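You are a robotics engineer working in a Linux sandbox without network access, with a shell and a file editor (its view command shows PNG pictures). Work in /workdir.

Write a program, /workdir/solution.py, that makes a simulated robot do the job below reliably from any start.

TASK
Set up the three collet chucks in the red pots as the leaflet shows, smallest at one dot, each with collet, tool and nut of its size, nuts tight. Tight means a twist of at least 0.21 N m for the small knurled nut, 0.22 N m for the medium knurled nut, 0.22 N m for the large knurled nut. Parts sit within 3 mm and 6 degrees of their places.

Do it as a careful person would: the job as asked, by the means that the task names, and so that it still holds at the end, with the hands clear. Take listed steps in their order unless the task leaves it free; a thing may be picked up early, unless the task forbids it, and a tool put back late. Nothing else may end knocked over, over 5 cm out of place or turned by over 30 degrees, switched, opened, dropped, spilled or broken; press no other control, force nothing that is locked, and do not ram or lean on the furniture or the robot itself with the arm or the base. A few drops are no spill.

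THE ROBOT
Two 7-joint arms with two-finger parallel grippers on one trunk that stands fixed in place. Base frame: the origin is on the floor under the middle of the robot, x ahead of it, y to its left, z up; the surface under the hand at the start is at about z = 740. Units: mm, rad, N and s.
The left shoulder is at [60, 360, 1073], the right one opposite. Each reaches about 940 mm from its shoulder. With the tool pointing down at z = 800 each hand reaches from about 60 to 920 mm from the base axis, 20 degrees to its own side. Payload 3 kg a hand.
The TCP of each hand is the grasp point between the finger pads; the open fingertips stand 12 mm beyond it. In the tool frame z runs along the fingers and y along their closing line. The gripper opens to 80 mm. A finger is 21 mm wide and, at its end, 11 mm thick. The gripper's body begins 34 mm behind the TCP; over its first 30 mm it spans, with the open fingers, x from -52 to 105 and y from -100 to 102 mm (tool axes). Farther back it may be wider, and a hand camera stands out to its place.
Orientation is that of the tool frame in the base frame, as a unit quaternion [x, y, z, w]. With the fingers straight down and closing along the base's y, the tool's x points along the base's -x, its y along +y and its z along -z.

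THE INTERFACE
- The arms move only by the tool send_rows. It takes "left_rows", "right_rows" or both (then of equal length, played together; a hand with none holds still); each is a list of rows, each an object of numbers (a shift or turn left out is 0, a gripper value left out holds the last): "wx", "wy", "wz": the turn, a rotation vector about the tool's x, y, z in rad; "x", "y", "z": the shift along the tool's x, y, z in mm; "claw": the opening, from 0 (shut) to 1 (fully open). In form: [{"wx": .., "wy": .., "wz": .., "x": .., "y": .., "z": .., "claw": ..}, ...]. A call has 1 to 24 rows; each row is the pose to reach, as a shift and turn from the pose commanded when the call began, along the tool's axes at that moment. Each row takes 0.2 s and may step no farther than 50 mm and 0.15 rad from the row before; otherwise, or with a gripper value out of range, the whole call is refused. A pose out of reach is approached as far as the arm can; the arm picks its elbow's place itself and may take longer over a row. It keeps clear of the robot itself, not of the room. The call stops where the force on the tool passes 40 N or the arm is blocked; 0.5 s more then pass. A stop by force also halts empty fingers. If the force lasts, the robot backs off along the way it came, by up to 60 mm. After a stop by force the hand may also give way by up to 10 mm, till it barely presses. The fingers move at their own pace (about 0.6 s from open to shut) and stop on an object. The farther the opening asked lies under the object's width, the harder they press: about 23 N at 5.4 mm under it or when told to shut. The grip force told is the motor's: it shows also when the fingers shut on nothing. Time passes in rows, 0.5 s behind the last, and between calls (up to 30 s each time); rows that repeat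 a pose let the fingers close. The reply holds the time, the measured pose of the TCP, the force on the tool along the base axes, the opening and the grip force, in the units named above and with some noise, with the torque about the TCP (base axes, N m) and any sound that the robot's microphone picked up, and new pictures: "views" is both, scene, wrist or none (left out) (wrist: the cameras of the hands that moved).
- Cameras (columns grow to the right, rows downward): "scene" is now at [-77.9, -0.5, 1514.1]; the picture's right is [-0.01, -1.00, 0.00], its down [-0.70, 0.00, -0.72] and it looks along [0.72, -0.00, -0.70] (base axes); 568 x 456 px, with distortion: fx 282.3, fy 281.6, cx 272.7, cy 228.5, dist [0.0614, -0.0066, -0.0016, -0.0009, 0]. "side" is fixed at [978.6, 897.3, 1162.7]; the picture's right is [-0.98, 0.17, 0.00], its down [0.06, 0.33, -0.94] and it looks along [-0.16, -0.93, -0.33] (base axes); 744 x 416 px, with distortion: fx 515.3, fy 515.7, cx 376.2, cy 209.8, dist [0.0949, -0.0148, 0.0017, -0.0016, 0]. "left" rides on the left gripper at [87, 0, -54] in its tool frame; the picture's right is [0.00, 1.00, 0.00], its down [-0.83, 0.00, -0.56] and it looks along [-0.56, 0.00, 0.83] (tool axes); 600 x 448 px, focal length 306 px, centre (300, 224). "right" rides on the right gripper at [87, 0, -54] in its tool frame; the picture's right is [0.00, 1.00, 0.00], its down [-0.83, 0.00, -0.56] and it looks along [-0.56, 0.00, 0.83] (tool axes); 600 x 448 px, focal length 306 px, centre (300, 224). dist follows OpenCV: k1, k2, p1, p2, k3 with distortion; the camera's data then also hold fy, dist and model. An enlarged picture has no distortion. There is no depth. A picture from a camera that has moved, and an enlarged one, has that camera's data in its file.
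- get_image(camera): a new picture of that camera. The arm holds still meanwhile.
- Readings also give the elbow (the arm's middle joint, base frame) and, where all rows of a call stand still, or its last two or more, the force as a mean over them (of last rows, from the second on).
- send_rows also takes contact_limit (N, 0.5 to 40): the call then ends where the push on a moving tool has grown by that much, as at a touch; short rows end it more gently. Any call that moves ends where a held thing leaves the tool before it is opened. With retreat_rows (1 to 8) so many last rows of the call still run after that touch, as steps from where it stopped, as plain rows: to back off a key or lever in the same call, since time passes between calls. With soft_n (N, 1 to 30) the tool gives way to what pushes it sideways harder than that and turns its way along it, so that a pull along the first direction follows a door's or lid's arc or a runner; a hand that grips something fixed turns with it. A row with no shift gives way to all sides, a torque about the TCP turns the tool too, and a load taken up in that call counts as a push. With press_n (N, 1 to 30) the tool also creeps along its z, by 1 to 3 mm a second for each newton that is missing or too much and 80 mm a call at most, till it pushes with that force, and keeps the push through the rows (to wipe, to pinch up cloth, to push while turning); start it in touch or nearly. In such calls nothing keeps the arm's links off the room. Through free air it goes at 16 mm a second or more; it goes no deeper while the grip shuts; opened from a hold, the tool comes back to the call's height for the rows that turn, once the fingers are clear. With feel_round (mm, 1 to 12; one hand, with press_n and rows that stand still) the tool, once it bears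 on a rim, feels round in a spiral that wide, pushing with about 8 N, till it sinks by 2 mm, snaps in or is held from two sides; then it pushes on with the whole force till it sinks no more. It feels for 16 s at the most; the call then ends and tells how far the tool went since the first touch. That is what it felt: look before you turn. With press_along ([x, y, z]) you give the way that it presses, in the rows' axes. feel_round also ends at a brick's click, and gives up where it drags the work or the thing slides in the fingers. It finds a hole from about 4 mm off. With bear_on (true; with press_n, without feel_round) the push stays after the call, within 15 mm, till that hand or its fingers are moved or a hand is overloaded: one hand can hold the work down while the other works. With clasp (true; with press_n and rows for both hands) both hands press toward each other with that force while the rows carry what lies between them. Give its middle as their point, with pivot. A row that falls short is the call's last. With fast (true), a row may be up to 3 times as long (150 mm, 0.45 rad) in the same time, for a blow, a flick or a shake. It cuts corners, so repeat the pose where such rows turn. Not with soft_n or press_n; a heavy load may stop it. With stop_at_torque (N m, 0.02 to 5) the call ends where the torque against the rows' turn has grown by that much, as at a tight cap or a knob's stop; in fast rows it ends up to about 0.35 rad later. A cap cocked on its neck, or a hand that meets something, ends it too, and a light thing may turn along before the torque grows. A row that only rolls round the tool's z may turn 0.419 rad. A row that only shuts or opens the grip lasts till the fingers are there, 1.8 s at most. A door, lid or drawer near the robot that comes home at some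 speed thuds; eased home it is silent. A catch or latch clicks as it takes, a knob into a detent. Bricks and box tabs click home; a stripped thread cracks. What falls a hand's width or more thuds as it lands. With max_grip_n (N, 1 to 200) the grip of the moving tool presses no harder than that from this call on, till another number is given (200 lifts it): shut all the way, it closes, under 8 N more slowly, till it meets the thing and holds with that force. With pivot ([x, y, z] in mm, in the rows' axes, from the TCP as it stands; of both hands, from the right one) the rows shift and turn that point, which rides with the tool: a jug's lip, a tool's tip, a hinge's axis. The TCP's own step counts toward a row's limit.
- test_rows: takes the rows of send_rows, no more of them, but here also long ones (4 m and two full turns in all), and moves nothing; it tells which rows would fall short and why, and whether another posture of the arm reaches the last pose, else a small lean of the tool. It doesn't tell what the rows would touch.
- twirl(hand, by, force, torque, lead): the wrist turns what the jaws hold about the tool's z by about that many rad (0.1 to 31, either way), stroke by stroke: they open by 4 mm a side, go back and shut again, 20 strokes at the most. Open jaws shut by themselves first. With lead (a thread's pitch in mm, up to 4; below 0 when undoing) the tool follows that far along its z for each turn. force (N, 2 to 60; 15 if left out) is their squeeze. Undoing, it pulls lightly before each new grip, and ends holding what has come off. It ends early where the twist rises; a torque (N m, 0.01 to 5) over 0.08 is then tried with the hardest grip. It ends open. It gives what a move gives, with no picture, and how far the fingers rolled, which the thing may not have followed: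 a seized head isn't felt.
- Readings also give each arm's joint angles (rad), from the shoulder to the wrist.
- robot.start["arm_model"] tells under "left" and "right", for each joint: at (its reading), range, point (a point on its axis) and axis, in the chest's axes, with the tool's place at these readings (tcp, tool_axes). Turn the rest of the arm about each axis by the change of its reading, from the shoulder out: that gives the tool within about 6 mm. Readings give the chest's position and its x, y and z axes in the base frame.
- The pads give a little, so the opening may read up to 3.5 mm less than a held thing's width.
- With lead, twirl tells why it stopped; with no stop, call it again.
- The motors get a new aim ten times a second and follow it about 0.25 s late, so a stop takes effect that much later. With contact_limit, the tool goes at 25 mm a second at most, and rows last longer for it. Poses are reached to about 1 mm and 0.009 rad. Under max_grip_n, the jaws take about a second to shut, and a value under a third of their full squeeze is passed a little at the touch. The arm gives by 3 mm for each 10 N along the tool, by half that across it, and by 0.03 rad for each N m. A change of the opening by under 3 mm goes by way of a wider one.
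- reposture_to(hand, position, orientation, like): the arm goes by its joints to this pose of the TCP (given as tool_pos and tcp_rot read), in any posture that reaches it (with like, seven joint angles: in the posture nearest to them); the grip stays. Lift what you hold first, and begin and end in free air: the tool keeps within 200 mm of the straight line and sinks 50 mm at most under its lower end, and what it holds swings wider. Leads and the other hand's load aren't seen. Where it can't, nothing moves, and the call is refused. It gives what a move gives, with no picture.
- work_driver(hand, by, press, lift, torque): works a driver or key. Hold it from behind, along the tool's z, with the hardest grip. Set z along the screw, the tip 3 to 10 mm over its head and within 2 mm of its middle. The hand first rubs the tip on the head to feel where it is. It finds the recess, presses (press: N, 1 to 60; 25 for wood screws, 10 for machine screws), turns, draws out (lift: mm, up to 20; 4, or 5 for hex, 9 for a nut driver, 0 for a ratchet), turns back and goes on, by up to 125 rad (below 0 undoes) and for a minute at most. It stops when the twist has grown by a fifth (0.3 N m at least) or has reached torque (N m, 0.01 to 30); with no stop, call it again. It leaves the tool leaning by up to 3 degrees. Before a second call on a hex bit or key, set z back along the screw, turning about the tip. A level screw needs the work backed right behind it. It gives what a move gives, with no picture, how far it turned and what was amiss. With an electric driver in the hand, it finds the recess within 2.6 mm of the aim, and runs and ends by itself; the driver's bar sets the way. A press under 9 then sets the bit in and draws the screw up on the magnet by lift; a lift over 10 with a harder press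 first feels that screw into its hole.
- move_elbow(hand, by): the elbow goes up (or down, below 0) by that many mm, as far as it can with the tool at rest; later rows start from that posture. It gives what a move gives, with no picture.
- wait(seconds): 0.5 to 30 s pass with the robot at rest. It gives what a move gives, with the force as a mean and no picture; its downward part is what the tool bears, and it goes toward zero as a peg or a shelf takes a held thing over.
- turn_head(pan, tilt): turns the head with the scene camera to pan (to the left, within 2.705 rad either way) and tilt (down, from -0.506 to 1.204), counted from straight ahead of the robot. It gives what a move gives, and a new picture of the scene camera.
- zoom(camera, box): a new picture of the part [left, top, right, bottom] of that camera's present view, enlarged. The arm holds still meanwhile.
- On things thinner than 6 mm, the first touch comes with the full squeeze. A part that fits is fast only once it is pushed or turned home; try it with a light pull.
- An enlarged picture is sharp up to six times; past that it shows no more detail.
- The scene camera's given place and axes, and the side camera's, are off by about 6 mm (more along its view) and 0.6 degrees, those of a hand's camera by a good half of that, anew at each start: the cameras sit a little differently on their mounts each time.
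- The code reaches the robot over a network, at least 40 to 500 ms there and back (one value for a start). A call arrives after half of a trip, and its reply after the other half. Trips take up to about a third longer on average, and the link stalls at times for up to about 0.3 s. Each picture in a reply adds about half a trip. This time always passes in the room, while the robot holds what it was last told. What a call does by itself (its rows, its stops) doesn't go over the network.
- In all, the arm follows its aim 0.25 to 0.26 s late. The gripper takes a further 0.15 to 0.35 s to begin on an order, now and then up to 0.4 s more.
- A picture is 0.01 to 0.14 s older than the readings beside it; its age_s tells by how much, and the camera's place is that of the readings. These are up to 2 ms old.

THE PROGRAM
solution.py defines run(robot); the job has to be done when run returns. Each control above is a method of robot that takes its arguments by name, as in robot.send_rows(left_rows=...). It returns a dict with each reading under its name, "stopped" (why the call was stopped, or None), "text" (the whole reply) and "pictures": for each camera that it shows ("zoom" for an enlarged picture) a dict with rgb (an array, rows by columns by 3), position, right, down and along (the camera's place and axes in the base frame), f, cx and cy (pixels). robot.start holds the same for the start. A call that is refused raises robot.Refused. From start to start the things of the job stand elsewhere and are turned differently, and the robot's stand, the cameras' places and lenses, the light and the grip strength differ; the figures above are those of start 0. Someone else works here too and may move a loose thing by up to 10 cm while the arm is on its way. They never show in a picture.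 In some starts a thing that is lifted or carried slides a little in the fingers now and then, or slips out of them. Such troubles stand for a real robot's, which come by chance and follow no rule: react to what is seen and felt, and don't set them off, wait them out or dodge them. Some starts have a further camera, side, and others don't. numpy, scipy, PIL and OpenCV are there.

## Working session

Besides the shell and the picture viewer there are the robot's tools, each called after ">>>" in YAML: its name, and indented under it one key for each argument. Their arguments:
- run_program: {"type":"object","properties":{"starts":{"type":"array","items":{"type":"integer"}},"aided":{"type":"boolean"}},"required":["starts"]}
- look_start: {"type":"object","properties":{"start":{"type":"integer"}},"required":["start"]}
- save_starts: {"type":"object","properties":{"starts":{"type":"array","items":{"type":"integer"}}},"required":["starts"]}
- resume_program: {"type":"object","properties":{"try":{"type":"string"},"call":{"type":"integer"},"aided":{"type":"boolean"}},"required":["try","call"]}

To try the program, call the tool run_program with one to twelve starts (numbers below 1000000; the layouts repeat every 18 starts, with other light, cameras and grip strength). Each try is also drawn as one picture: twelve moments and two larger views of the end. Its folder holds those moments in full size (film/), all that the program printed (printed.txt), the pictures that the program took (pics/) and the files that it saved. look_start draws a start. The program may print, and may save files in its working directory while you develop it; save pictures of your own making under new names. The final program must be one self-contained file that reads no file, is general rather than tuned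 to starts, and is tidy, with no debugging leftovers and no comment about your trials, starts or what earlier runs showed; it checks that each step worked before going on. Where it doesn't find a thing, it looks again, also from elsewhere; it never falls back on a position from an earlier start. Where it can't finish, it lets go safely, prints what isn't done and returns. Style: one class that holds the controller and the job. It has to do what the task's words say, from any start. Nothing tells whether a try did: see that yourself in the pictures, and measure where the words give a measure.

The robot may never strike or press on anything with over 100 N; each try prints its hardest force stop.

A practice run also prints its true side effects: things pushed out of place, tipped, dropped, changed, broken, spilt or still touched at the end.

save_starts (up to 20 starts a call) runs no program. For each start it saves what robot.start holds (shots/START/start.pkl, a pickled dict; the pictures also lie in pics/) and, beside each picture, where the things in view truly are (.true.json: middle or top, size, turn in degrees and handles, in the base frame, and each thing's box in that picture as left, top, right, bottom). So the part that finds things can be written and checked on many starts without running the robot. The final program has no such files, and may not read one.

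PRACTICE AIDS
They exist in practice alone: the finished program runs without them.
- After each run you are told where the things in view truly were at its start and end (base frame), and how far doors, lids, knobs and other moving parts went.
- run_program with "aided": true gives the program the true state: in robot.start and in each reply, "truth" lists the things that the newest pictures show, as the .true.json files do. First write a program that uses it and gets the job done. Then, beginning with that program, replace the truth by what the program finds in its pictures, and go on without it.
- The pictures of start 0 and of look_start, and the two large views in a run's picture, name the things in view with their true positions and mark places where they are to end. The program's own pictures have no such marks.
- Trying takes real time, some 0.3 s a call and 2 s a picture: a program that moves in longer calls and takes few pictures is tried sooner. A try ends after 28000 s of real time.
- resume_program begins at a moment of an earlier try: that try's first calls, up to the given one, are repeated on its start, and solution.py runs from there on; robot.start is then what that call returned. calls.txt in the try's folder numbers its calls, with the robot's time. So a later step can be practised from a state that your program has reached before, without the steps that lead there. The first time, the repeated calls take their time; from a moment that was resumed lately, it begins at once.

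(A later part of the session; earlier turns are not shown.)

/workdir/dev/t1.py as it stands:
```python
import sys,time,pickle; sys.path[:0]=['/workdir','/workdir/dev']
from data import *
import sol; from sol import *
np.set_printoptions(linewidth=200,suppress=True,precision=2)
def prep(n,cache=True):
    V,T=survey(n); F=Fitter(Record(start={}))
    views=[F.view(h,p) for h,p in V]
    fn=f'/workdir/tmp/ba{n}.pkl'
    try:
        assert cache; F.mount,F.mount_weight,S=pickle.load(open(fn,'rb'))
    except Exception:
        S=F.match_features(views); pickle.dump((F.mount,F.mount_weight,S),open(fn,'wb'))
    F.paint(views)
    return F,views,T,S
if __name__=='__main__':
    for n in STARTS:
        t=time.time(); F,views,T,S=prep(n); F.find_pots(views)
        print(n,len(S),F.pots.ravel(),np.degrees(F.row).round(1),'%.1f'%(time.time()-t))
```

```bash
cd /workdir && cat src/d_parts.py src/e_move.py
```

```text
    # ---------------------------------------------------------------- finding parts

    @staticmethod
    def cells(points):
        cell = np.round((points[..., :2] - CORNER) / CELL).astype(int)
        return np.clip(cell[..., 1], 0, GRID[0] - 1), np.clip(cell[..., 0], 0, GRID[1] - 1)

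    @staticmethod
    def middle(part, pose=None):
        pose = pose or part.pose
        return pose.foot + pose.axis * (np.mean(FLANGE) if part.kind == 'chuck' else part.shape.length / 2)

    @staticmethod
    def lying_tilt(part):
        """The tilt at which a part lies on a level surface."""
        (r, z), tilts = part.shape.skin.T, np.radians(np.arange(70, 90.1, .5))[:, None]
        return tilts[(np.cos(tilts) * (part.shape.length * .45 - z) + np.sin(tilts) * r).max(1).argmin(), 0]

    def rest_pose(self, part, place, height, tilt=0., azimuth=0.):
        """The pose with the part's middle over a place and its lowest point at a height."""
        r, z = part.shape.skin.T
        pose = Record(foot=np.zeros(3), axis=tilted(tilt, azimuth))
        pose.foot = np.r_[place[:2] - self.middle(part, pose)[:2],
                          self.table + height - (z * np.cos(tilt) - r * np.sin(tilt)).min()]
        return pose

    def scan(self, views, part, poses, spread, step):
        """Slides each pose over the table to where it meets the most edges; the best come first."""
        steps = np.arange(-spread, spread + .1, step)
        shifts, tried = np.array([(x, y, 0) for x in steps for y in steps]), []
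        for pose in poses:
            found, total = self.support(views, lambda view: self.outline(view, part.shape, pose), shifts)
            merit = found - .15 * total
            tried.append(Record(foot=pose.foot + shifts[merit.argmax()], axis=pose.axis, merit=merit.max()))
        return sorted(tried, key=lambda pose: -pose.merit)

    def settle(self, stages, part, pose, rests=True):
        """Polishes a pose from coarse views to fine; one that rests leaves its rest only if that fits much better."""
        level, free = np.diag([4, 4, 4, .1, .1, .1])[[0, 1, 5]], pose
        for views in stages:
            pose = self.polish(views, part.shape, pose, level, (1.6, 1.))
            free = self.polish(views, part.shape, free, np.diag([4, 4, 4, .1, .1, .1]), (1.6, 1.))
        moved = np.linalg.norm(free.axis - pose.axis) > .04 or abs(free.foot[2] - pose.foot[2]) > 1.5
        return free if free.match > pose.match + (.04 if rests else 0) and (moved or not rests) else pose

    def identify(self, stages, parts, place):
        """For each of some parts of one kind, its best pose near a place."""
        kind, found = parts[0].kind, []
        height, tilts = float(self.heights[self.cells(place)]), (0, np.pi)[:1 + (kind in ('collet', 'nut'))]
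        if kind in RACKS and np.linalg.norm(self.holes[kind] - place, axis=1).min() < 10:
            height = RACKS[kind].floor
        for part in parts:
            in_pot = np.linalg.norm(self.pots - place, axis=1).min() < 12
            heights = SEAT_TOP[kind] - part.shape.length + np.array([-6, -3, 0, 3, 7, 12, 18]) if in_pot else [height]
            poses = [self.rest_pose(part, place, h, tilt) for h in heights for tilt in tilts[:1 if in_pot else 2]]
            found.append([self.settle(stages[1:], part, pose, not in_pot)
                          for pose in self.scan(stages[1], part, poses, 2 if in_pot else 10, .8)[:2]])
        if max(pose.match for poses in found for pose in poses) < PLAIN[kind]:
            part = parts[len(parts) // 2]
            poses = [self.rest_pose(part, place, height, self.lying_tilt(part) - raised, azimuth)
                     for raised in (0, .25, .5, .75)[:4 if kind == 'chuck' else 2]
                     for azimuth in np.radians(np.arange(0, 360, 8))]
            for rough in self.scan(stages[0], part, poses, 18, 1.8)[:4]:
                tilt, azimuth = np.arccos(rough.axis[2]), np.arctan2(rough.axis[1], rough.axis[0])
                for other, poses in zip(parts, found):
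                    pose = self.rest_pose(other, self.middle(part, rough), height,
                                          tilt + self.lying_tilt(other) - self.lying_tilt(part), azimuth)
                    poses.append(self.settle(stages, other, self.scan(stages[0], other, [pose], 4, 1)[0]))
        return [max(poses, key=lambda pose: pose.merit) for poses in found]

    def find_slots(self, views, pose):
        """The azimuth of the slots in the flange of a standing chuck."""
        mouth, steps = np.sqrt(FLANGE_RADIUS ** 2 - SLOT_HALF_WIDTH ** 2), (np.arange(6)[:, None] + .5) / 6
        low, high = FLANGE
        lines = [((SLOT_FLOOR, -SLOT_HALF_WIDTH, high), (SLOT_FLOOR, SLOT_HALF_WIDTH, high))]
        for side in (-SLOT_HALF_WIDTH, SLOT_HALF_WIDTH):
            lines += [((SLOT_FLOOR, side, high), (mouth, side, high)), ((mouth, side, low), (mouth, side, high))]
        notch = np.vstack([a + (np.subtract(b, a)) * steps for a, b in lines])
        along = np.vstack([np.subtract(b, a) / 6 + 0 * steps for a, b in lines])
        arc = np.linspace(-.28, .28, 6)
        gone = FLANGE_RADIUS * heading(arc) + UP * high, 2.7 * heading(arc + np.pi / 2)
        upright = turn(np.cross(UP, pose.axis))

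        def found(azimuth, points, tangents):
            frames = [upright @ turn(UP * (azimuth + half)) for half in (0, np.pi)]
            points, tangents = (np.vstack([p @ frame.T for frame in frames]) for p in (points, tangents))
            return self.support(views, lambda view: (pose.foot + points, tangents))[0][0]

        azimuths = np.radians(np.arange(0, 180, 1.))
        score = np.array([found(azimuth, notch, along) - found(azimuth, *gone) for azimuth in azimuths])
        near = azimuths[score.argmax()] + np.radians(np.arange(-2.5, 2.6, .25))
        weight = np.array([max(found(azimuth, notch, along), 0) for azimuth in near]) ** 6
        return near @ weight / weight.sum()

    def survey(self):
        """Wide pictures of the table from both hands."""
        views = []
        for hand in HANDS:
            self.go(hand, self.stance(hand) + RISE * max(PARK[2] - self.stance(hand)[2], 0))
        for hand, side in HANDS.items():
            for x, y, yaw, lean in SURVEY:
                pose = yaw * side, np.radians(lean)
                self.travel(hand, np.r_[(x, y * side, SURVEY_HEIGHT) - attitude(*pose) @ CAMERA_AT, pose], gap=80)
                views.append(self.view(hand, self.call('get_image', camera=hand)['pictures'][hand]))
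        self.paint(views)
        return views

    def find_spots(self, views):
        """Notes where the colours say that parts may be, the likeliest of each kind first."""
        free = self.bench & ~self.leaflet
        table = free & (self.ground == 0)
        seeds = [('chuck', self.peaks(self.vote(views, 'dark', 62) * free, 20, .45)),
                 ('collet', self.peaks(self.vote(views, 'gold', 16) * free, 7, .35)),
                 ('tool', self.holes['tool']),
                 ('nut', self.peaks(self.vote(views, 'dark', 14) * table, 13, .5)),
                 ('chuck', self.peaks(self.vote(views, 'dark', 26) * table, 18, .3))]
        self.spots = []
        self.chart()
        spots = []
        for kind, places in seeds:
            for place in places:
                if self.explained(place):
                    continue
                floor = RACKS[kind].floor if kind in RACKS and self.ground[self.cells(place)] > PLATE[2] else 0
                fits = [(self.scan(views, part, [self.rest_pose(part, place, floor)], 4.5, 1.5)[0], part.shape)
                        for part in self.parts.values() if part.kind == kind]
                pose, shape = max(fits, key=lambda fit: fit[0].merit)
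                spots.append(Record(kind=kind, place=place, pose=pose, shape=shape))
        self.spots = sorted(spots, key=lambda spot: -spot.pose.merit)
        self.chart()

    def explained(self, place):
        """Whether a known part stands or lies at a place."""
        for part in self.parts.values():
            if part.pose:
                offset = place - part.pose.foot[:2]
                along = np.clip(offset @ part.pose.axis[:2] / max(1 - part.pose.axis[2] ** 2, 1e-6), 0, part.shape.length)
                if np.linalg.norm(offset - along * part.pose.axis[:2]) < part.shape.radius + 3:
                    return True
        return False

    def vantage(self, spot, slant, hands=HANDS, unlike=(), distances=(190., 270.)):
        """A hand and a stance from which its camera sees a spot at a slant, best from a new direction."""
        yaw, lean, distance = (a.ravel() for a in np.meshgrid(YAWS, (0, .3, -.25), distances))
        eyes = spot + distance[:, None] * tilted(slant, yaw + np.pi)
        ring = spot + 12 * heading(YAWS[::3])
        cost = abs(lean) * 2 + (distance - distances[0]) / 60 + sum(1 + np.cos(yaw - other) for other in unlike)
        cost += 6 * (1 - np.array([self.in_sight(ring, eye).mean() for eye in eyes]))
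        cost[abs(slant + lean - CAMERA_PITCH + .16) > .32] = np.inf
        choices = []
        for hand in hands:
            stances = np.c_[eyes - attitude(yaw, lean) @ CAMERA_AT, yaw, lean]
            total = cost + self.strain(hand, stances)
            away = abs(stances - self.stance(hand))
            total += away[:, 3] * .5 + np.linalg.norm(away[:, :3], axis=1) / 400 + self.parked(hand)
            total[self.headroom(hand, stances, 80., WIDE) < 0] = np.inf
            choices += [(total[i], hand, stances[i]) for i in np.flatnonzero(np.isfinite(total))]
        for _, hand, stance in sorted(choices, key=lambda choice: choice[0])[:8]:
            if self.reachable(hand, stance):
                return hand, stance
        raise Trouble('no place to look from')

    def shoot(self, hand, spot, extent):
        """An enlarged picture round a spot, as views from coarse to fine."""
        place, axes = self.tool(hand)
        x, y, z = (spot - place) @ axes - CAMERA_AT
        depth = z * np.cos(CAMERA_PITCH) - x * np.sin(CAMERA_PITCH)
        pixel = np.array([y, -x * np.cos(CAMERA_PITCH) - z * np.sin(CAMERA_PITCH)]) * CAMERA_FOCAL / depth + PICTURE / 2
        half = PICTURE / 2 * np.clip(extent * CAMERA_FOCAL / depth / (PICTURE[1] / 2), 1 / 6, 1)
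        pixel = np.clip(pixel, half, PICTURE - half)
        picture = self.call('zoom', camera=hand, box=[round(v) for v in (*pixel - half, *pixel + half)])['pictures']['zoom']
        return [self.view(hand, picture, self.state[f'{hand}_finger_gap'], max(picture['f'] / depth / density, 1))
                for density in (.8, 1.6, 3.4)]

    def inspect(self, spot, parts):
        """Looks closely at a spot from two sides, and gives the shots and the best pose there for each part."""
        self.chart(parts[0] if len(parts) == 1 else None)
        shots, yaws = [], []
        for slant in (.7, .25):
            hand, stance = self.vantage(spot, slant, unlike=yaws)
            self.travel(hand, stance, gap=80)
            shots.append(self.shoot(hand, spot, parts[-1].shape.length * .55 + 22))
            yaws.append(stance[3])
        return shots, self.identify(list(zip(*shots)), parts, spot[:2])

    def calibrate(self):
        """Surveys the table, sets the cameras right and finds the fixtures."""
        views = self.first_survey = self.survey()
        spots = self.match_features(views)
        level = spots[abs(spots[:, 2] - self.table) < 15, 2]
        self.table = np.median(level[abs(level - np.median(level)) < 3])
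        self.find_pots(views)
        self.find_fixtures(views)
        self.find_spots(views)
        close = []
        for hand in reversed(HANDS):
            yaws = []
            for slant in (.7, .25, .7, .25):
                hand, stance = self.vantage(np.r_[self.pots[1], self.table + POT_TOP + 15], slant, [hand], yaws)
                self.travel(hand, stance)
                close.append(self.view(hand, self.call('get_image', camera=hand)['pictures'][hand]))
                yaws.append(stance[3])
        self.refine_mounts(views + close)

    def accept(self, part, pose, shots):
        part.pose, part.shots = pose, shots
        pose.slots = None
        if part.kind == 'chuck' and pose.axis[2] > .99:
            pose.slots = self.find_slots([shot[-1] for shot in shots], pose)

    def try_spots(self, kind):
        """Inspects the noted spots until all parts of a kind are known."""
        for spot in [spot for spot in self.spots if spot.kind == kind]:
            lost = [part for part in self.parts.values() if part.kind == kind and not part.pose]
            if lost and not self.explained(spot.place):
                height = self.middle(lost[0], spot.pose)[2]
                shots, poses = self.inspect(np.r_[spot.place, height], lost)
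                part, pose = max(zip(lost, poses), key=lambda fit: fit[1].merit)
                if pose.match > SEEN[kind]:
                    self.accept(part, pose, shots)
        self.spots = [spot for spot in self.spots if spot.kind != kind and not self.explained(spot.place)]

    def look_again(self, part):
        """Inspects a part where it is thought to be; it is lost if it is not seen there."""
        shots, (pose,) = self.inspect(self.middle(part), [part])
        if pose.match > SEEN[part.kind]:
            self.accept(part, pose, shots)
        else:
            part.pose = None

    # ---------------------------------------------------------------- moving

    def call(self, name, **arguments):
        reply = getattr(self.robot, name)(**arguments)
        self.state.update({key: value for key, value in reply.items() if key.startswith(tuple(HANDS))})
        return reply

    def tool(self, hand):
        """The measured place and axes of a hand's TCP."""
        return (np.array(self.state[f'{hand}_tool_pos'], float),
                Rotation.from_quat(self.state[f'{hand}_tcp_rot']).as_matrix())

    def stance(self, hand):
        """The measured pose as x, y, z, yaw and lean, the yaw counted the way the wrist is wound."""
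        place, axes = self.tool(hand)
        yaw = np.arctan2(-axes[0, 1], axes[1, 1])
        wound = self.bearing(hand, place) + HANDS[hand] * self.state[f'{hand}_joint angles'][6]
        return np.r_[place, wound + wrap(yaw - wound), np.arctan2(axes[2, 0], -axes[2, 2])]

    @staticmethod
    def bearing(hand, places):
        return np.arctan2(places[..., 1] - SHOULDER[1] * HANDS[hand], places[..., 0] - SHOULDER[0])

    def rows(self, hand, stances):
        place, axes = self.tool(hand)
        shifts = (stances[:, :3] - place) @ axes
        turns = Rotation.from_matrix(axes.T @ attitude(stances[:, 3], stances[:, 4])).as_rotvec()
        return [dict(zip(('x', 'y', 'z', 'wx', 'wy', 'wz'), map(float, row))) for row in np.c_[shifts, turns]]

    @staticmethod
    def spaced(corners, step, angle):
        """Stances along a line through corners, at most step and angle apart."""
        stances = []
        for a, b in zip(corners, corners[1:]):
            count = max(np.linalg.norm(b[:3] - a[:3]) / step, np.linalg.norm(b[3:] - a[3:]) / angle, 1)
            stances += list(np.linspace(a, b, int(np.ceil(count - 1e-6)) + 1)[1:])
        return np.array(stances)

    def follow(self, hand, *corners, step=42., gap=None, **options):
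        """Moves through stances and gives the reason for a stop, if there was one."""
        stances = self.spaced([self.stance(hand), *corners], step, .13)
        for part in np.array_split(stances, np.ceil(len(stances) / 22)):
            rows = self.rows(hand, part)
            if gap is not None:
                rows[0]['claw'] = min(gap / 80, 1.)
            stopped = self.call('send_rows', **{f'{hand}_rows': rows}, **options)['stopped']
            if stopped:
                return stopped
        return None

    def go(self, hand, *corners, **options):
        """Moves through free air."""
        stopped = self.follow(hand, *corners, **options)
        if stopped or np.linalg.norm(self.tool(hand)[0] - corners[-1][:3]) > 12:
            raise Trouble(f'the {hand} hand did not get through: {stopped or "out of reach"}')

    def trim(self, hand, stance, tolerance=.3):
        """Takes out what error a move has left."""
        for _ in range(3):
            error = self.stance(hand) - stance
            if np.linalg.norm(error[:2]) < tolerance and np.linalg.norm(error[3:]) < .012:
                break
            self.go(hand, stance)

    def grip(self, hand, gap):
        self.call('send_rows', **{f'{hand}_rows': [{'claw': min(gap / 80, 1.)}]})
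        return self.state[f'{hand}_finger_gap']

    def route(self, hand, start, goal, load=None):
        """Corners of a way that rises just enough to clear everything between two stances."""
        line = np.vstack([start, self.spaced([start, goal], 20., .065)])
        needed = line[:, 2] - self.headroom(hand, line, 80., WIDE, load)
        needed[[0, -1]] = np.maximum(needed[[0, -1]], line[[0, -1], 2])
        needed = np.maximum.reduce([needed, np.r_[needed[1:], 0], np.r_[0, needed[:-1]]])
        line[:, 2] = np.minimum(np.maximum.accumulate(needed), np.maximum.accumulate(needed[::-1])[::-1])
        return [*line[:-1:2], line[-1], goal]

    def travel(self, hand, goal, load=None, **options):
        for other in HANDS:
            if other != hand and not self.parked(other):
                self.park(other)
        self.go(hand, *self.route(hand, self.stance(hand), goal, load), **options)

    @staticmethod
    def parking(hand):
        return np.r_[PARK * (1, HANDS[hand], 1), -.6 * HANDS[hand], 0]

    def parked(self, hand):
        return np.linalg.norm(self.stance(hand)[:3] - self.parking(hand)[:3]) < 30

    def park(self, hand):
        self.go(hand, *self.route(hand, self.stance(hand), self.parking(hand)))

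    def reachable(self, hand, *stances):
        """Whether the arm can get from where it is to each of these stances in turn, over the top."""
        corners = [self.stance(hand)]
        for stance in stances:
            height = max(corners[-1][2], stance[2])
            corners += [np.r_[corners[-1][:2], height, corners[-1][3:]], np.r_[stance[:2], height, stance[3:]], stance]
        way = self.spaced(corners, 400., .9)
        return 'fall short' not in self.call('test_rows', **{f'{hand}_rows': self.rows(hand, way[:24])})['text']

    # ---------------------------------------------------------------- room for the arm

    def chart(self, part=None, counts=(True, True, True)):
        """Draws up the height maps: one of what may hide a part, and one each for the fingers, hand and arm.

        counts tells for which of the three the part itself is in the way.
        """
        def add(heights, things):
            heights = heights.copy()
            for thing in things:
                if thing and thing.pose:
                    points = placed(thing.shape.cloud, thing.pose)
                    np.maximum.at(heights, self.cells(points), (points[:, 2] - self.table).astype(np.float32))
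            return heights

        self.heights = add(self.ground, [other for other in self.parts.values() if other is not part])
        rest = add(self.heights, self.spots)
        whole = add(rest, [part])
        self.layers, self.widened = [whole if count else rest for count in counts], {}

    def height_near(self, layer, radius, points):
        if (layer, radius) not in self.widened:
            disc = cv2.getStructuringElement(cv2.MORPH_ELLIPSE, (2 * round(radius / CELL) + 1,) * 2)
            self.widened[layer, radius] = cv2.dilate(self.layers[layer], disc)
        return self.table + self.widened[layer, radius][self.cells(points)]

    @staticmethod
    def posture(hand, stances):
        """The wrist centre, forearm direction, wrist bend and wrist roll of an arm that has its elbow up."""
        axes, shoulder = attitude(stances[:, 3], stances[:, 4]), SHOULDER * (1, HANDS[hand], 1)
        z = axes[..., 2]
        flange = stances[:, :3] - WRIST_BACK * z
        wrist = flange - WRIST_ASIDE * unit((flange - shoulder) * (1, 1, 0))
        for _ in range(3):
            ray = wrist - shoulder
            span, level = np.linalg.norm(ray, axis=1), unit(ray * (1, 1, 0))
            corner = np.arccos(np.clip((span ** 2 + FOREARM ** 2 - UPPER_ARM ** 2) / (2 * span * FOREARM), -1, 1))
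            pitch = (np.arcsin(unit(ray)[:, 2]) - corner - FOREARM_KINK)[:, None]
            forearm = level * np.cos(pitch) + UP * np.sin(pitch)
            bend = np.arccos((forearm * z).sum(1))
            aside = unit(forearm - z * np.cos(bend)[:, None])
            wrist = flange - WRIST_ASIDE * aside
        roll = HANDS[hand] * np.arctan2(-(aside * axes[..., 1]).sum(1), -(aside * axes[..., 0]).sum(1))
        middle = np.mean(ROLL_RANGE)
        return Record(wrist=wrist, flange=flange, forearm=forearm, bend=bend, roll=middle + wrap(roll - middle),
                      span=np.linalg.norm(wrist - shoulder, axis=1),
                      flipped=((UP * np.cos(pitch) - level * np.sin(pitch)) * z).sum(1) > 0)

    def strain(self, hand, stances):
        """How awkward each stance is for the arm (infinite if out of reach); winds the yaws the wrist's way."""
        arm = self.posture(hand, stances)
        wound = self.bearing(hand, stances) + HANDS[hand] * arm.roll
        stances[:, 3] = wound + wrap(stances[:, 3] - wound)
        play = np.minimum(arm.roll - ROLL_RANGE[0], ROLL_RANGE[1] - arm.roll)
        strain = (np.maximum(arm.span - 660, 0) / 40) ** 2 + np.maximum(.6 - play, 0) * 2 + \
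            np.maximum(.7 - arm.bend, 0) * 3 + 3 * arm.flipped
        return np.where((arm.span < 712) & (arm.span > 230) & (play > .12) & (arm.bend > .25), strain, np.inf)

    def headroom(self, hand, stances, gap, margins, load=None):
        """How far each stance could sink before the fingers, hand, load or arm come too near anything."""
        axes, arm = attitude(stances[:, 3], stances[:, 4]), self.posture(hand, stances)
        finger = self.finger + (0, gap / 2, 0)
        body = self.body if load is None else np.vstack([self.body, load])
        joints = [arm.flange + axes[..., 2] * 40, arm.flange - axes[..., 2] * 30, (arm.flange + arm.wrist) / 2,
                  *(arm.wrist - arm.forearm * along for along in range(0, 300, 60))]
        clouds = [stances[:, None, :3] + points @ axes.transpose(0, 2, 1)
                  for points in (np.vstack([finger, finger * (1, -1, 1)]), body)]
        clouds.append(np.concatenate([joint[:, None] + self.bowl for joint in joints], 1))
        return np.min([(cloud[..., 2] - above - self.height_near(layer, aside, cloud)).min(1)
                       for layer, (cloud, (aside, above)) in enumerate(zip(clouds, margins))], 0)
```

```bash
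cd /workdir && cat src/f_plan.py src/g_job.py src/z_debug.py build.sh
```

```text
    # ---------------------------------------------------------------- choosing grasps

    def seat(self, part):
        """The pose in which a part is to be let go: on the axis of the part or pot that takes it."""
        place = self.pots[part.size]
        if part.kind != 'chuck':
            below = self.parts['collet' if part.kind == 'tool' else 'chuck', part.size]
            place = (below.pose.foot + below.pose.axis * below.shape.length)[:2]
        return Record(foot=np.r_[place, self.table + SEAT_TOP[part.kind] - part.shape.length], axis=UP,
                      slots=self.row + np.pi / 2 if part.kind == 'chuck' else None)

    def options(self, part, pose, leeway=None, keyed=False):
        """The ways to hold a part at a pose, as lists of (cost, stance, gap), by the hold that they make.

        The hand may stay higher by leeway; without one, by as much as leaves the part between the pads.
        A keyed hold also fixes where the chuck's slots are in the hand.
        """
        tilt, azimuth = np.arccos(np.clip(pose.axis[2], -1, 1)), np.arctan2(pose.axis[1], pose.axis[0])
        if np.sin(tilt) < .12:
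            ways = [(yaw + (pose.slots if keyed else 0), np.pi * (tilt > 1), i % 12 if keyed else None)
                    for i, yaw in enumerate(YAWS)]
        else:
            ways = [(azimuth, tilt, None), (azimuth + np.pi, -tilt, None)]
        found = {}
        for hand, (number, (height, width, least, most)) in itertools.product(HANDS, enumerate(part.grips)):
            holds = [(slant, key, yaw, wrap(np.radians(slant) + tipped)) for yaw, tipped, key in ways
                     for slant in range(-175, 181, 5) if least <= abs(slant) <= most]
            holds = [hold for hold in holds if -.9 < hold[3] < 1.25]
            if not holds:
                continue
            yaw, lean = np.array([hold[2:] for hold in holds]).T
            stances = np.c_[pose.foot + pose.axis * height - PAD_AHEAD * attitude(yaw, lean)[..., 2], yaw, lean]
            costs = self.strain(hand, stances) + 2 * abs(lean) + .4 * number
            limit = np.full(len(holds), leeway) if leeway else (
                PAD_HALF * (np.cos(lean) + abs(np.sin(lean))) - 2.5 if np.sin(tilt) > .5 else
                np.full(len(holds), 2. + 6 * number))
            usable, gaps = np.flatnonzero(np.isfinite(costs)), np.full(len(holds), width + 8)
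            if len(usable):
                rise = np.maximum(-self.headroom(hand, stances[usable], width + 8, CLOSE), 0)
                stances[usable, 2] += rise
                costs[usable] += .2 * rise + 1.2
                usable = usable[rise <= limit[usable]]
            if len(usable):
                roomy = usable[self.headroom(hand, stances[usable], width + 16, ROOMY) > -.01]
                costs[roomy] -= 1.2
                gaps[roomy] += 8
            for i in usable:
                found.setdefault((hand, number, *holds[i][:2]), []).append((costs[i], stances[i], gaps[i]))
        return found

    def clearings(self):
        """Free places on the table, well away from everything and in reach of both arms if possible."""
        room = cv2.distanceTransform((self.bench & (self.layers[0] == 0)).astype(np.uint8), cv2.DIST_L2, 5) * CELL
        far = np.maximum(*[np.hypot(*self.local(Record(at=SHOULDER[:2] * (1, side), yaw=0))) for side in (1, -1)])
        worth = (np.minimum(room, 110) - .25 * np.maximum(far - 640, 0) + 100) * (room > 45)
        places = []
        for _ in range(3):
            places.append(CORNER + CELL * np.array(cv2.minMaxLoc(worth)[3]))
            worth[np.hypot(*self.local(Record(at=places[-1], yaw=0))) < 110] = 0
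        return places

    def layovers(self, part):
        """Poses on the table from which a part can be gripped anew, each with the ways to put it so and to take it."""
        lying, stops = self.lying_tilt(part), []
        for place in self.clearings():
            rests = [[(lying + extra, azimuth) for extra in (0, -.3, .3, .45)] for azimuth in YAWS[::2]]
            if part.kind in ('collet', 'nut'):
                rests.append([(0, 0)])
            for rest in rests:
                poses = [self.rest_pose(part, place, 0, *way) for way in rest]
                puts = [(pose, self.options(part, pose, 6.), 4 * abs(way[0] - rest[0][0]))
                        for pose, way in zip(poses, rest)]
                stops.append(Record(puts=puts, takes=self.options(part, poses[0]), onward=np.inf))
        return stops

    @staticmethod
    def cheapest(takes, puts):
        """The least cost of a move by one of some holds to one of some targets."""
        return min((min(way[0] for way in takes[hold]) + min(way[0] for way in ways[hold]) + extra
                    for _, ways, extra in puts for hold in ways if hold in takes), default=np.inf)

    def plan(self, part):
        """The next move of a part: straight to its seat if that is easy, else by way of the table."""
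        seat, keyed = self.seat(part), part.kind == 'chuck' and part.pose.slots is not None
        self.chart(part, (False, True, True))
        takes = {**self.options(part, part.pose), **(self.options(part, part.pose, keyed=True) if keyed else {})}
        self.chart(part, (False, False, False))
        finals = [(seat, self.options(part, seat, EARLY[part.kind], seat.slots is not None), 0)]
        if part.kind == 'chuck' and not (keyed and self.at_pot(part)):
            on_keys = Record(foot=seat.foot + UP * KEY_HEIGHT, axis=UP)
            finals.append((on_keys, self.options(part, on_keys, EARLY[part.kind]), MOVE_COST))
        puts = finals
        if self.cheapest(takes, finals) > MOVE_COST + 3:
            stops = self.layovers(part)
            for _ in range(2):
                for stop in stops:
                    stop.onward = self.cheapest(stop.takes, puts) + MOVE_COST
                puts = finals + [(pose, ways, extra + stop.onward) for stop in stops if np.isfinite(stop.onward)
                                 for pose, ways, extra in stop.puts]
        moves = []
        for target, ways, extra in puts:
            for hold in ways.keys() & takes.keys():
                now, idle = self.stance(hold[0]), .5 * self.parked(hold[0])
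                moves += [Record(hand=hold[0], grip=part.grips[hold[1]], target=target, take=take, put=put,
                                 open=opening, release=release,
                                 cost=first + second + extra + idle + .1 * (abs(take[3] - now[3]) + abs(put[3] - take[3])))
                          for first, take, opening in takes[hold] for second, put, release in ways[hold]]
        for move in sorted(moves, key=lambda move: move.cost)[:25]:
            if self.reachable(move.hand, move.take, move.put + RISE * 50, move.put):
                return move
        raise Trouble(f'no way was found to grip the {part.name}')

    def at_pot(self, part, pose=None):
        return np.linalg.norm(self.middle(part, pose)[:2] - self.pots[part.size]) < 8

    # ---------------------------------------------------------------- handling

    def relative(self, hand, pose):
        place, axes = self.tool(hand)
        return Record(foot=(pose.foot - place) @ axes, axis=pose.axis @ axes)

    def absolute(self, hand, hold):
        place, axes = self.tool(hand)
        return Record(foot=place + axes @ hold.foot, axis=axes @ hold.axis)

    def take(self, part, move):
        """Grips a part, after a last look from just above it, and gives its pose in the hand."""
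        hand, width = move.hand, move.grip[1]
        self.chart(part)
        lift = max(-self.headroom(hand, move.take[None], 80., ROOMY)[0], 40.)
        self.travel(hand, move.take + RISE * lift, gap=80)
        shot = self.shoot(hand, self.middle(part), part.shape.length * .55 + 22)
        seen = self.polish(shot[1:2], part.shape, part.pose, 4 * np.eye(6)[:2], (4., 2.))
        seen = self.polish(shot[2:], part.shape, seen, 4 * np.eye(6)[:2], (1.6, 1.))
        shift = seen.foot - part.pose.foot
        if seen.match < .6 * part.pose.match or np.linalg.norm(shift) > 2:
            raise Trouble(f'the {part.name} is no longer where it was')
        stance = move.take + np.r_[shift, 0, 0] / 2
        self.go(hand, stance + RISE * lift, gap=move.open)
        self.trim(hand, stance + RISE * lift, 1.)
        if self.follow(hand, stance + RISE * 3, step=5., contact_limit=6):
            raise Trouble(f'the hand met something beside the {part.name}')
        self.follow(hand, stance, contact_limit=4)
        if self.tool(hand)[0][2] > stance[2] + 2.5:
            raise Trouble(f'the hand did not get down to the {part.name}')
        self.carrying = Record(hand=hand, back=stance)
        gap = self.grip(hand, 0)
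        if not width - 4.2 < gap < width + 1.5:
            raise Trouble(f'the fingers closed to {gap} mm on the {part.name}')
        hold = self.relative(hand, Record(foot=part.pose.foot + shift / 2, axis=part.pose.axis))
        hold.foot[1] = hold.axis[1] = 0
        return hold

    def check_hold(self, part, move, hold):
        """The pose of a part in the hand, as the hand's camera shows it; it may have slid."""
        hand = move.hand
        if not move.grip[1] - 5 < self.state[f'{hand}_finger_gap']:
            raise Trouble(f'the {part.name} has left the fingers')
        pose, axes = self.absolute(hand, hold), self.tool(hand)[1]
        shot = self.shoot(hand, pose.foot + pose.axis * part.shape.length / 2, part.shape.length * .45 + 16)
        freedom = np.zeros((4, 6))
        freedom[:3, :3], freedom[3, 3:] = axes.T * [[1], [.3], [1]], axes[:, 1] * .03
        pads, slid = pose.foot + pose.axis * move.grip[0], []
        for angle in np.radians(np.arange(-24, 25, 2)):
            swing = turn(axes[:, 1] * angle)
            swung = Record(foot=pads + swing @ (pose.foot - pads), axis=swing @ pose.axis)
            shifts = np.array([along * swung.axis + aside * np.cross(axes[:, 1], swung.axis)
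                               for along in np.arange(-14, 5.1, 1) for aside in np.arange(-5, 5.1, 1)])
            found, total = self.support(shot[1:2], lambda view: self.outline(view, part.shape, swung), shifts)
            merit = found / total - .003 * np.linalg.norm(shifts, axis=1) - .1 * abs(angle)
            slid.append(Record(foot=swung.foot + shifts[merit.argmax()], axis=swung.axis, merit=merit.max()))
        kept = self.polish(shot[2:], part.shape, pose, freedom * .08, (1.6, 1.))
        slid = max(slid, key=lambda pose: pose.merit)
        for view in shot[1:]:
            slid = self.polish([view], part.shape, slid, freedom, (1.6, 1.))
        self.note_hold(part, shot, pose, kept, slid)
        return self.relative(hand, slid if slid.match > kept.match + .06 else kept)

    def stance_for(self, move, hold):
        """The stance that brings a held part to the move's target, its yaw as planned."""
        yaw, axis = move.put[3], move.target.axis
        lean = wrap(np.arctan2(hold.axis[0], -hold.axis[2]) + np.arctan2(axis @ heading(yaw), axis[2]))
        return np.r_[move.target.foot - attitude(yaw, lean) @ hold.foot, yaw, lean]

    def insert(self, part, move, hold):
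        """Lowers a held part into its seat from just above; tells whether it went in."""
        hand, depth = move.hand, ENTRY[part.kind](part.size)
        for _ in range(3):
            hold = self.check_hold(part, move, hold)
            stance = self.stance_for(move, hold)
            self.go(hand, stance + RISE * (depth + 4))
            self.trim(hand, stance + RISE * (depth + 4))
            self.follow(hand, stance - RISE * 2, step=5., contact_limit=8 if part.kind == 'chuck' else 4)
            if self.tool(hand)[0][2] - stance[2] > 9 and part.kind != 'chuck':
                self.call('send_rows', **{f'{hand}_rows': [{'z': 0.}] * 3}, press_n=6, feel_round=4,
                          press_along=list(-self.tool(hand)[1][2]))
                if self.tool(hand)[0][2] - stance[2] > 3:
                    self.follow(hand, np.r_[self.stance(hand)[:2], stance[2] - 2, stance[3:]], step=5., contact_limit=4)
            if self.tool(hand)[0][2] - stance[2] < 9:
                return True
            self.go(hand, np.r_[self.stance(hand)[:2], stance[2] + depth + 15, stance[3:]], step=10.)
        return False

    def handle(self, part):
        """Makes one move with a part and looks where it has come to."""
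        move = self.plan(part)
        hand, to_seat = move.hand, self.at_pot(part, move.target)
        hold = self.take(part, move)
        self.chart(part, (False, False, False))
        if part.kind == 'chuck' and to_seat and self.at_pot(part) and abs(move.put[4] - move.take[4]) < .02:
            stance = self.stance_for(move, hold)
            self.go(hand, self.stance(hand) + RISE * 3)
            self.go(hand, np.r_[stance[:2], self.tool(hand)[0][2], stance[3:]])
            self.follow(hand, stance - RISE * 2, step=3., contact_limit=8)
        else:
            self.go(hand, self.stance(hand) + RISE * 30, step=10.)
            above = ENTRY[part.kind](part.size) + 20 if to_seat else 30
            self.travel(hand, self.stance_for(move, hold) + RISE * above, placed(part.shape.cloud[::12], hold))
            if to_seat:
                if not self.insert(part, move, hold):
                    raise Trouble(f'the {part.name} did not go in')
            else:
                self.follow(hand, self.stance_for(move, self.check_hold(part, move, hold)) - RISE * 2,
                            step=5., contact_limit=4)
        part.pose = Record(foot=move.target.foot, axis=move.target.axis)
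        self.let_go(hand, move.release)
        self.look_again(part)

    def let_go(self, hand, gap):
        self.grip(hand, gap)
        self.carrying = None
        self.go(hand, self.stance(hand) + RISE * 45, step=15.)

    def rise_of(self, part):
        """How far a part in its pot stands above its seat; None if it is elsewhere or awry."""
        if part.pose and part.pose.axis[2] > np.cos(np.radians(5)):
            top, seat = part.pose.foot + part.pose.axis * part.shape.length, self.seat(part)
            if np.linalg.norm(top[:2] - seat.foot[:2]) < 2.5:
                return top[2] - self.table - SEAT_TOP[part.kind]
        return None

    def tighten(self, part):
        """Screws down a nut that sits on its thread until the twist is reached."""
        self.chart(part, (False, True, True))
        centre = np.r_[self.seat(part).foot[:2], self.table + SEAT_TOP['nut'] + 4.5]
        hand = min(HANDS, key=lambda hand: np.linalg.norm(centre - SHOULDER * (1, HANDS[hand], 1)))
        start = np.r_[centre, self.bearing(hand, centre) + HANDS[hand] * np.mean(ROLL_RANGE), 0]
        start[2] += min(self.rise_of(part), 0)
        self.travel(hand, start + RISE * 45, gap=part.grips[0][1] + 14)
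        self.trim(hand, start + RISE * 45, 1.)
        if self.follow(hand, start, step=5., contact_limit=5):
            raise Trouble(f'the hand met something over the {part.name}')
        self.trim(hand, start)
        tight = False
        for _ in range(5):
            reply = self.call('twirl', hand=hand, by=31, lead=THREAD_PITCH, torque=TWIST)
            if reply['stopped']:
                tight = 'torque asked' in reply['stopped']
                break
        self.go(hand, self.stance(hand) + RISE * 45, step=15.)
        self.look_again(part)
        rise = self.rise_of(part)
        part.done = tight and rise is not None and abs(rise + NUT_TRAVEL) < 1.8

    def advance(self, part):
        """Takes the next step with a part whose pose is known."""
        rise = self.rise_of(part)
        if part.kind == 'nut' and rise is not None and rise < 2.5:
            self.tighten(part)
        else:
            self.handle(part)
            rise = self.rise_of(part)
            part.done = part.kind != 'nut' and rise is not None and abs(rise) < 2

    def recover(self, part):
        """Gets the hands clear after a step went wrong, putting back what is held."""
        if self.carrying:
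            hand, back = self.carrying.hand, self.carrying.back
            if self.state[f'{hand}_finger_gap'] > 2:
                self.chart(part, (False, False, False))
                self.follow(hand, *self.route(hand, self.stance(hand) + RISE * 50, back + RISE * 50))
                self.follow(hand, back, step=5., contact_limit=4)
            self.grip(hand, self.state[f'{hand}_finger_gap'] + 10)
            self.carrying = None
        for hand in HANDS:
            if self.tool(hand)[0][2] < self.table + 200:
                self.follow(hand, self.stance(hand) + RISE * 60, step=15.)

    def search(self, kind):
        """Finds the lost parts of a kind, with a new survey if the noted spots do not hold them."""
        self.try_spots(kind)
        if not all(part.pose for part in self.parts.values() if part.kind == kind):
            self.find_spots(self.survey())
            self.try_spots(kind)

    def work(self):
        self.calibrate()
        for kind in KINDS:
            parts = [part for part in self.parts.values() if part.kind == kind]
            while not all(part.done for part in parts):
                part = min((part for part in parts if not part.done), key=lambda part: part.tries)
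                if part.tries >= 6:
                    raise Trouble(f'the {part.name} could not be set up')
                try:
                    if not all(other.pose for other in parts):
                        self.search(kind)
                    if not part.pose:
                        raise Trouble(f'the {part.name} was not found')
                    self.advance(part)
                    part.tries += .3
                except Trouble as trouble:
                    print(f'{trouble}; trying again')
                    part.tries += 1
                    self.recover(part)
                    if part.pose:
                        self.look_again(part)

    def run(self):
        try:
            self.work()
        except (Trouble, self.robot.Refused) as trouble:
            print(f'Giving up: {trouble}')
        self.chart()
        for hand in HANDS:
            self.park(hand)
        missing = [part.name for part in self.parts.values() if not part.done]
        print('Not done: ' + ', '.join(missing) if missing else 'All three chucks are set up.')

    def note_hold(self, *a):
        pass


def run(robot):
    Fitter(robot).run()


# ======================================================================= DEBUG (dev only)
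import pickle, time, traceback
NAMES={'chuck':['small collet chuck','medium collet chuck','large collet chuck'],'collet':[s+' gold collet' for s in SIZES],'tool':['black twist drill','silver edge finder','grey spot drill'],'nut':[s+' knurled nut' for s in SIZES]}
np.set_printoptions(linewidth=200,suppress=True,precision=2)
LIMIT=700
class Dbg(Fitter):
    n=0; truth={}; t=0; k=0
    def log(s,*a): print(f'[{s.n} {s.t:.0f}s]',*a,flush=True)
    def call(s,name,**a):
        if s.t>LIMIT: raise RuntimeError('time limit')
        r=super().call(name,**a); s.n+=1; s.t=r.get('time_s',s.t)
        if r.get('truth'): s.truth={t['name']:t for t in r['truth']}
        if name=='test_rows':
            if 'fall short' in r['text']: s.log('TEST',r['text'][:150])
        elif r.get('stopped') or name=='twirl' or 'feel_round' in a:
            h=a.get('hand') or [k for k in a if k.endswith('_rows')][0][:-5]
            s.log('  ',name,'feel' if 'feel_round' in a else '',str(r['stopped'])[:50],r[h+'_tool_pos'],r[h+'_contact_force'],r[h+'_finger_gap'],r['text'].split('head pan')[-1][25:300].replace('\n',' '))
        return r
    def err(s,part,pose):
        t=s.truth.get(NAMES[part.kind][part.size]); c=pose.foot+pose.axis*part.shape.length/2
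        o=f'{c} tilt {np.degrees(np.arccos(np.clip(pose.axis[2],-1,1))):.1f} m {getattr(pose,"match",0):.2f}'
        if t: o+=f' ERR {(c-t["centre"]).round(1)} ttilt {t["tilt"]}'
        if getattr(pose,'slots',None) is not None: o+=f' slots {np.degrees(pose.slots):.1f}'+(f' true {(t["yaw"]+90)%180}' if t else '')
        return o
    def dump(s,tag,**d):
        s.k+=1
        d.update(mount=s.mount,table=s.table,pots=s.pots,holes=s.holes,row=s.row,truth=s.truth,heights=s.heights.astype(np.float16),poses={k:p.pose for k,p in s.parts.items()})
        import gzip; pickle.dump(d,gzip.open(f'd{s.n:03d}_{tag}.pkl.gz','wb',1))
    def pics(s,shots): return [(v[0].hand,{k:x for k,x in v[0].picture.items()},v[0].gap) for v in shots]
    def refine_mounts(s,views):
        s.log('pre',s.pots.ravel(),s.table,*[m*[1,1,1,57,57,57] for m in s.mount.values()])
        s.dump('calib',views=s.pics([[v] for v in views]),weight=s.mount_weight,ground=s.ground,bench=s.bench,leaflet=s.leaflet,spots=[(p.kind,p.place,p.pose) for p in s.spots])
        super().refine_mounts(views)
        s.log('cal',s.pots.ravel(),s.table,*[m*[1,1,1,57,57,57] for m in s.mount.values()])
    def find_spots(s,v):
        super().find_spots(v); s.log('spots',' '.join(f'{p.kind[:2]}({p.place[0]:.0f},{p.place[1]:.0f}){p.pose.merit:.0f}' for p in s.spots))
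    def inspect(s,spot,parts):
        t=time.process_time(); shots,poses=super().inspect(spot,parts)
        s.dump('insp',spot=spot,keys=[(p.kind,p.size) for p in parts],shots=s.pics(shots),fits=poses)
        s.log('insp',parts[0].kind,spot.round(),' '.join(f'{p.size}:{q.match:.2f}/{q.merit:.0f}' for p,q in zip(parts,poses)),f'cpu {time.process_time()-t:.1f}')
        return shots,poses
    def accept(s,part,pose,shots):
        super().accept(part,pose,shots); s.log(' =',part.name,s.err(part,pose))
    def plan(s,part):
        t=time.process_time(); m=super().plan(part)
        s.log('PLAN',part.name,m.hand,m.grip[0],m.take,m.put,m.open,m.release,f'cost {m.cost:.1f} cpu {time.process_time()-t:.1f}'); return m
    def take(s,part,move):
        h=super().take(part,move); s.log(' took',s.state[move.hand+'_finger_gap'],s.stance(move.hand)-move.take,h.foot,h.axis); return h
    def note_hold(s,part,shot,pose,kept,slid):
        s.dump('hold',key=(part.kind,part.size),shots=s.pics([shot]),fits=[pose,kept,slid],tool=s.tool(shot[0].hand))
        s.log(' hold dead',s.err(part,pose)); s.log('      kept',s.err(part,kept)); s.log('      slid',s.err(part,slid))
    def let_go(s,hand,gap):
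        s.log(' let go at',s.stance(hand)); super().let_go(hand,gap)
def run(robot):
    d=Dbg(robot)
    try: d.run()
    except Exception: traceback.print_exc(); print(traceback.format_exc())
    print(' '*1500); print('END',d.n,d.t,[p.name for p in d.parts.values() if not p.done])
#!/bin/sh
cd /workdir; cat src/[a-y]_*.py > sol.py
if [ "$1" = dbg ]; then cat sol.py src/z_debug.py > solution.py; fi
if [ "$1" = final ]; then cp sol.py solution.py; fi
```

```bash
cd /workdir && ls runs/ && ls runs/011_start1 && cat runs/011_start1/printed.txt | cut -c1-220 | head -80; ls dev tmp | head -100
```

```text
002_start2
003_start2
004_start2
005_start2
006_start2
007_start2
008_start0
009_start1
009_start11
009_start13
009_start15
009_start17
009_start2
009_start3
009_start4
009_start5
009_start6
009_start7
009_start8
010_start10
010_start12
010_start14
010_start16
010_start9
011_start1
011_start13
011_start3
calls.txt
film
film.png
pics
printed.txt
solution.py
[30 48s] spots to(760,-286)99 to(760,-230)92 co(512,-100)86 co(790,-408)80 nu(540,-314)55 ch(786,106)22 nu(530,-224)19 to(760,-174)2 co(590,-216)-15 ch(518,16)-32 ch(518,14)-39 nu(506,-152)-47 co(640,-588)-61 co(622,-588
[34 67s] TEST right hand would fall short: row 5, 6 (row 5: joint 7 at its end (1 is at the shoulder); short by 0.0 mm and 1.414 rad; another posture of the arm rea
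[35 67s] TEST right hand would fall short: row 5, 6 (row 5: joint 7 at its end (1 is at the shoulder); short by 1.0 mm and 1.117 rad; another posture of the arm rea
[47 83s] TEST left hand would fall short: row 3, 4 (row 3: the arm would meet the other arm; short by 192.0 mm and 0.035 rad; no clear posture reaches the last pose
[48 83s] TEST left hand would fall short: row 3, 4 (row 3: the arm would meet the other arm; short by 176.0 mm and 0.07 rad; no clear posture reaches the last pose 
[49 83s] TEST left hand would fall short: row 3, 4 (row 3: the arm would meet the other arm; short by 204.0 mm and 0.14 rad; no clear posture reaches the last pose 
[50 83s] TEST left hand would fall short: row 3, 4 (row 3: the arm would meet the other arm; short by 161.0 mm and 0.122 rad; no clear posture reaches the last pose
[51 83s] TEST left hand would fall short: row 3, 4 (row 3: the arm would meet the other arm; short by 217.0 mm and 0.244 rad; no clear posture reaches the last pose
[52 83s] TEST left hand would fall short: row 3, 4 (row 3: the arm would meet the other arm; short by 142.0 mm and 0.192 rad; no clear posture reaches the last pose
[53 83s] TEST left hand would fall short: row 3, 4 (row 3: the arm would meet the other arm; short by 226.0 mm and 0.367 rad; no clear posture reaches the last pose
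[54 83s] TEST left hand would fall short: row 3, 4 (row 3: the arm would meet the other arm; short by 112.0 mm and 0.192 rad; no clear posture reaches the last pose
Giving up: no place to look from
Not done: small chuck, medium chuck, large chuck, small collet, medium collet, large collet, small tool, medium tool, large tool, small nut, medium nut, large nut
                                                                                                                                                                                                                            
END 57 90.5 ['small chuck', 'medium chuck', 'large chuck', 'small collet', 'medium collet', 'large collet', 'small tool', 'medium tool', 'large tool', 'small nut', 'medium nut', 'large nut']
dev:
ba.py
base.py
col.py
data.py
draw.py
e1.py
e2.py
e3.py
e4.py
e5.py
e6.py
mont.py
rect.py
t1.py
t2.py
t3.py
t4.py
t5.py
t6.py
t7.py

tmp:
a.png
a.txt
b.png
b.txt
ba0.pkl
ba1.pkl
ba10.pkl
ba11.pkl
ba12.pkl
ba13.pkl
ba14.pkl
ba15.pkl
ba16.pkl
ba17.pkl
ba2.pkl
ba3.pkl
ba4.pkl
ba5.pkl
ba6.pkl
ba7.pkl
ba8.pkl
ba9.pkl
fx0.pkl
fx1.pkl
fx10.pkl
fx11.pkl
fx12.pkl
fx13.pkl
fx14.pkl
fx15.pkl
fx16.pkl
fx17.pkl
fx2.pkl
fx3.pkl
fx4.pkl
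fx5.pkl
fx6.pkl
fx7.pkl
fx8.pkl
fx9.pkl
l
m.png
m_left0.png
m_left1.png
m_right0.png
m_right1.png
m_scene0.png
m_scene1.png
m_side0.png
m_side1.png
pp0.pkl
pp11.pkl
pp13.pkl
pp2.pkl
pp5.pkl
pp8.pkl
```

```bash
cd /workdir && for s in 1 3 13; do grep spots runs/011_start$s/printed.txt; done; cat dev/data.py dev/t5.py dev/draw.py; cat runs/011_start1/calls.txt | cut -c1-200 | sed -n 25,50p
```

```text
[30 48s] spots to(760,-286)99 to(760,-230)92 co(512,-100)86 co(790,-408)80 nu(540,-314)55 ch(786,106)22 nu(530,-224)19 to(760,-174)2 co(590,-216)-15 ch(518,16)-32 ch(518,14)-39 nu(506,-152)-47 co(640,-588)-61 co(622,-588)-71 ch(596,212)-88 ch(600,214)-92 nu(600,214)-237 ch(802,98)-363 ch(542,-312)-389 ch(530,-228)-488 ch(508,-152)-522
[30 56s] spots co(720,-142)241 co(658,-334)133 nu(532,-304)120 nu(486,-60)105 ch(578,152)100 ch(578,152)100 ch(748,30)72 to(708,-336)67 nu(518,-386)61 to(708,-280)57 to(708,-224)49 co(632,-238)19 ch(800,164)2 co(526,638)-47 co(642,-638)-49 co(602,638)-49 co(558,-638)-50 co(680,638)-52 co(596,-638)-53 co(408,112)-107 nu(578,146)-132 ch(758,32)-271 ch(518,-384)-297 ch(814,162)-408 ch(534,-310)-433 ch(676,-252)-444 ch(486,-60)-465
[30 62s] spots co(732,-60)273 co(582,-186)164 nu(600,-304)117 ch(522,216)108 to(760,-180)100 nu(516,-192)88 to(760,-236)87 ch(518,222)78 nu(576,-130)63 ch(604,254)50 ch(600,250)35 to(760,-124)29 co(682,-206)2 nu(852,276)-148 ch(846,272)-223 ch(658,346)-236 ch(598,-302)-389 ch(576,-130)-433 ch(518,-198)-528
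import glob,pickle,sys,numpy as np,cv2
sys.path.insert(0,'/workdir/dev')
from rect import load
STARTS=list(range(18))
def survey(n):
    d=(glob.glob(f'/workdir/runs/00[89]_start{n}')+glob.glob(f'/workdir/runs/010_start{n}'))[0]
    fs=[f for f in sorted(glob.glob(d+'/pics/*.png')) if '/000_' not in f]
    T={t['name']:t for t in pickle.load(open(d+'/truth.pkl','rb'))}
    for t in pickle.load(open(d+'/truth2.pkl','rb')): T.setdefault(t['name'],t)
    return [('left' if 'left' in f else 'right',load(f)) for f in fs],T
from t1 import *
NAMES={'chuck':['small collet chuck','medium collet chuck','large collet chuck'],'collet':[s+' gold collet' for s in SIZES],'tool':['black twist drill','silver edge finder','grey spot drill'],'nut':[s+' knurled nut' for s in SIZES]}
def full(n):
    F,views,T,S=prep(n); F.__dict__.update(pickle.load(open(f'/workdir/tmp/fx{n}.pkl','rb'))); return F,views,T
if __name__=='__main__':
  for n in (list(map(int,sys.argv[1:])) or STARTS):
    F,views,T=full(n); t=time.time(); F.find_parts(views,list(F.parts.values()))
    out=[]
    for (k,s),p in F.parts.items():
        tr=T[NAMES[k][s]]
        if p.pose is None: out.append(f'{k[:2]}{s}:NONE'); continue
        e=np.linalg.norm(p.pose.foot+p.pose.axis*p.shape.length/2-tr['centre']); dt=np.degrees(np.arccos(p.pose.axis[2]))-tr['tilt']
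        riv=max([q.match for pp,q in F.claims if pp is not p and np.linalg.norm(F.middle(pp,q)-F.middle(p))<15]+[0])
        out.append(f"{k[:2]}{s}:{p.pose.match*100:.0f}/{riv*100:.0f}"+(f'!!{e:.0f},{dt:.0f}' if e>3 or abs(dt)>5 else ''))
    junk=max([q.match for pp,q in F.claims if all(o.pose is None or np.linalg.norm(F.middle(pp,q)-F.middle(o))>25 for o in F.parts.values())]+[0])
    print(n,' '.join(out),'junk %.2f'%junk,len(F.claims)//3,'%.0fs'%(time.time()-t),flush=True)
    pickle.dump({k:p.pose for k,p in F.parts.items()},open(f'/workdir/tmp/pp{n}.pkl','wb'))
import cv2,numpy as np
def crop(F,view,shape,pose,half=None,size=240,edges=False,pts=None):
    c=pose.foot+pose.axis*shape.length/2; eye,ax=F.camera(view)
    half=half or shape.length*.5+shape.radius*.7
    h=view.f*half/((c-eye)@ax[:,2]); u=F.project(view,c); k=size/(2*h)
    M=np.array([[k,0,size/2-k*u[0]],[0,k,size/2-k*u[1]]])
    src=view.rgb[...,::-1] if not edges else cv2.cvtColor((np.hypot(view.edges[...,0],view.edges[...,1])*255).clip(0,255).astype(np.uint8),cv2.COLOR_GRAY2BGR)
    im=cv2.warpAffine(np.ascontiguousarray(src),M,(size,size),flags=cv2.INTER_CUBIC)
    if not edges: im=(255*(im/255.)**.7).astype(np.uint8)
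    if pts is not False:
        P=F.outline(view,shape,pose)[0] if pts is None else pts
        for q in F.project(view,P)*k+M[:,2]: cv2.circle(im,(int(q[0]*8),int(q[1]*8)),7,(0,255,0) if not edges else (0,0,255),-1,cv2.LINE_AA,3)
    return im
25 42.6 s send_rows
26 42.6 s get_image
27 45.7 s send_rows
28 45.8 s get_image
29 48.5 s send_rows
30 48.6 s get_image
31 63.6 s test_rows
32 67.3 s send_rows
33 67.4 s get_image
34 67.7 s test_rows
35 67.7 s test_rows
36 67.8 s test_rows
37 71.0 s send_rows
38 74.0 s send_rows
39 74.0 s get_image
40 74.3 s test_rows
41 76.1 s send_rows
42 76.2 s get_image
43 76.4 s test_rows
44 79.6 s send_rows
45 82.6 s send_rows
46 82.7 s get_image
47 82.9 s test_rows
48 83.0 s test_rows
49 83.1 s test_rows
50 83.2 s test_rows
```

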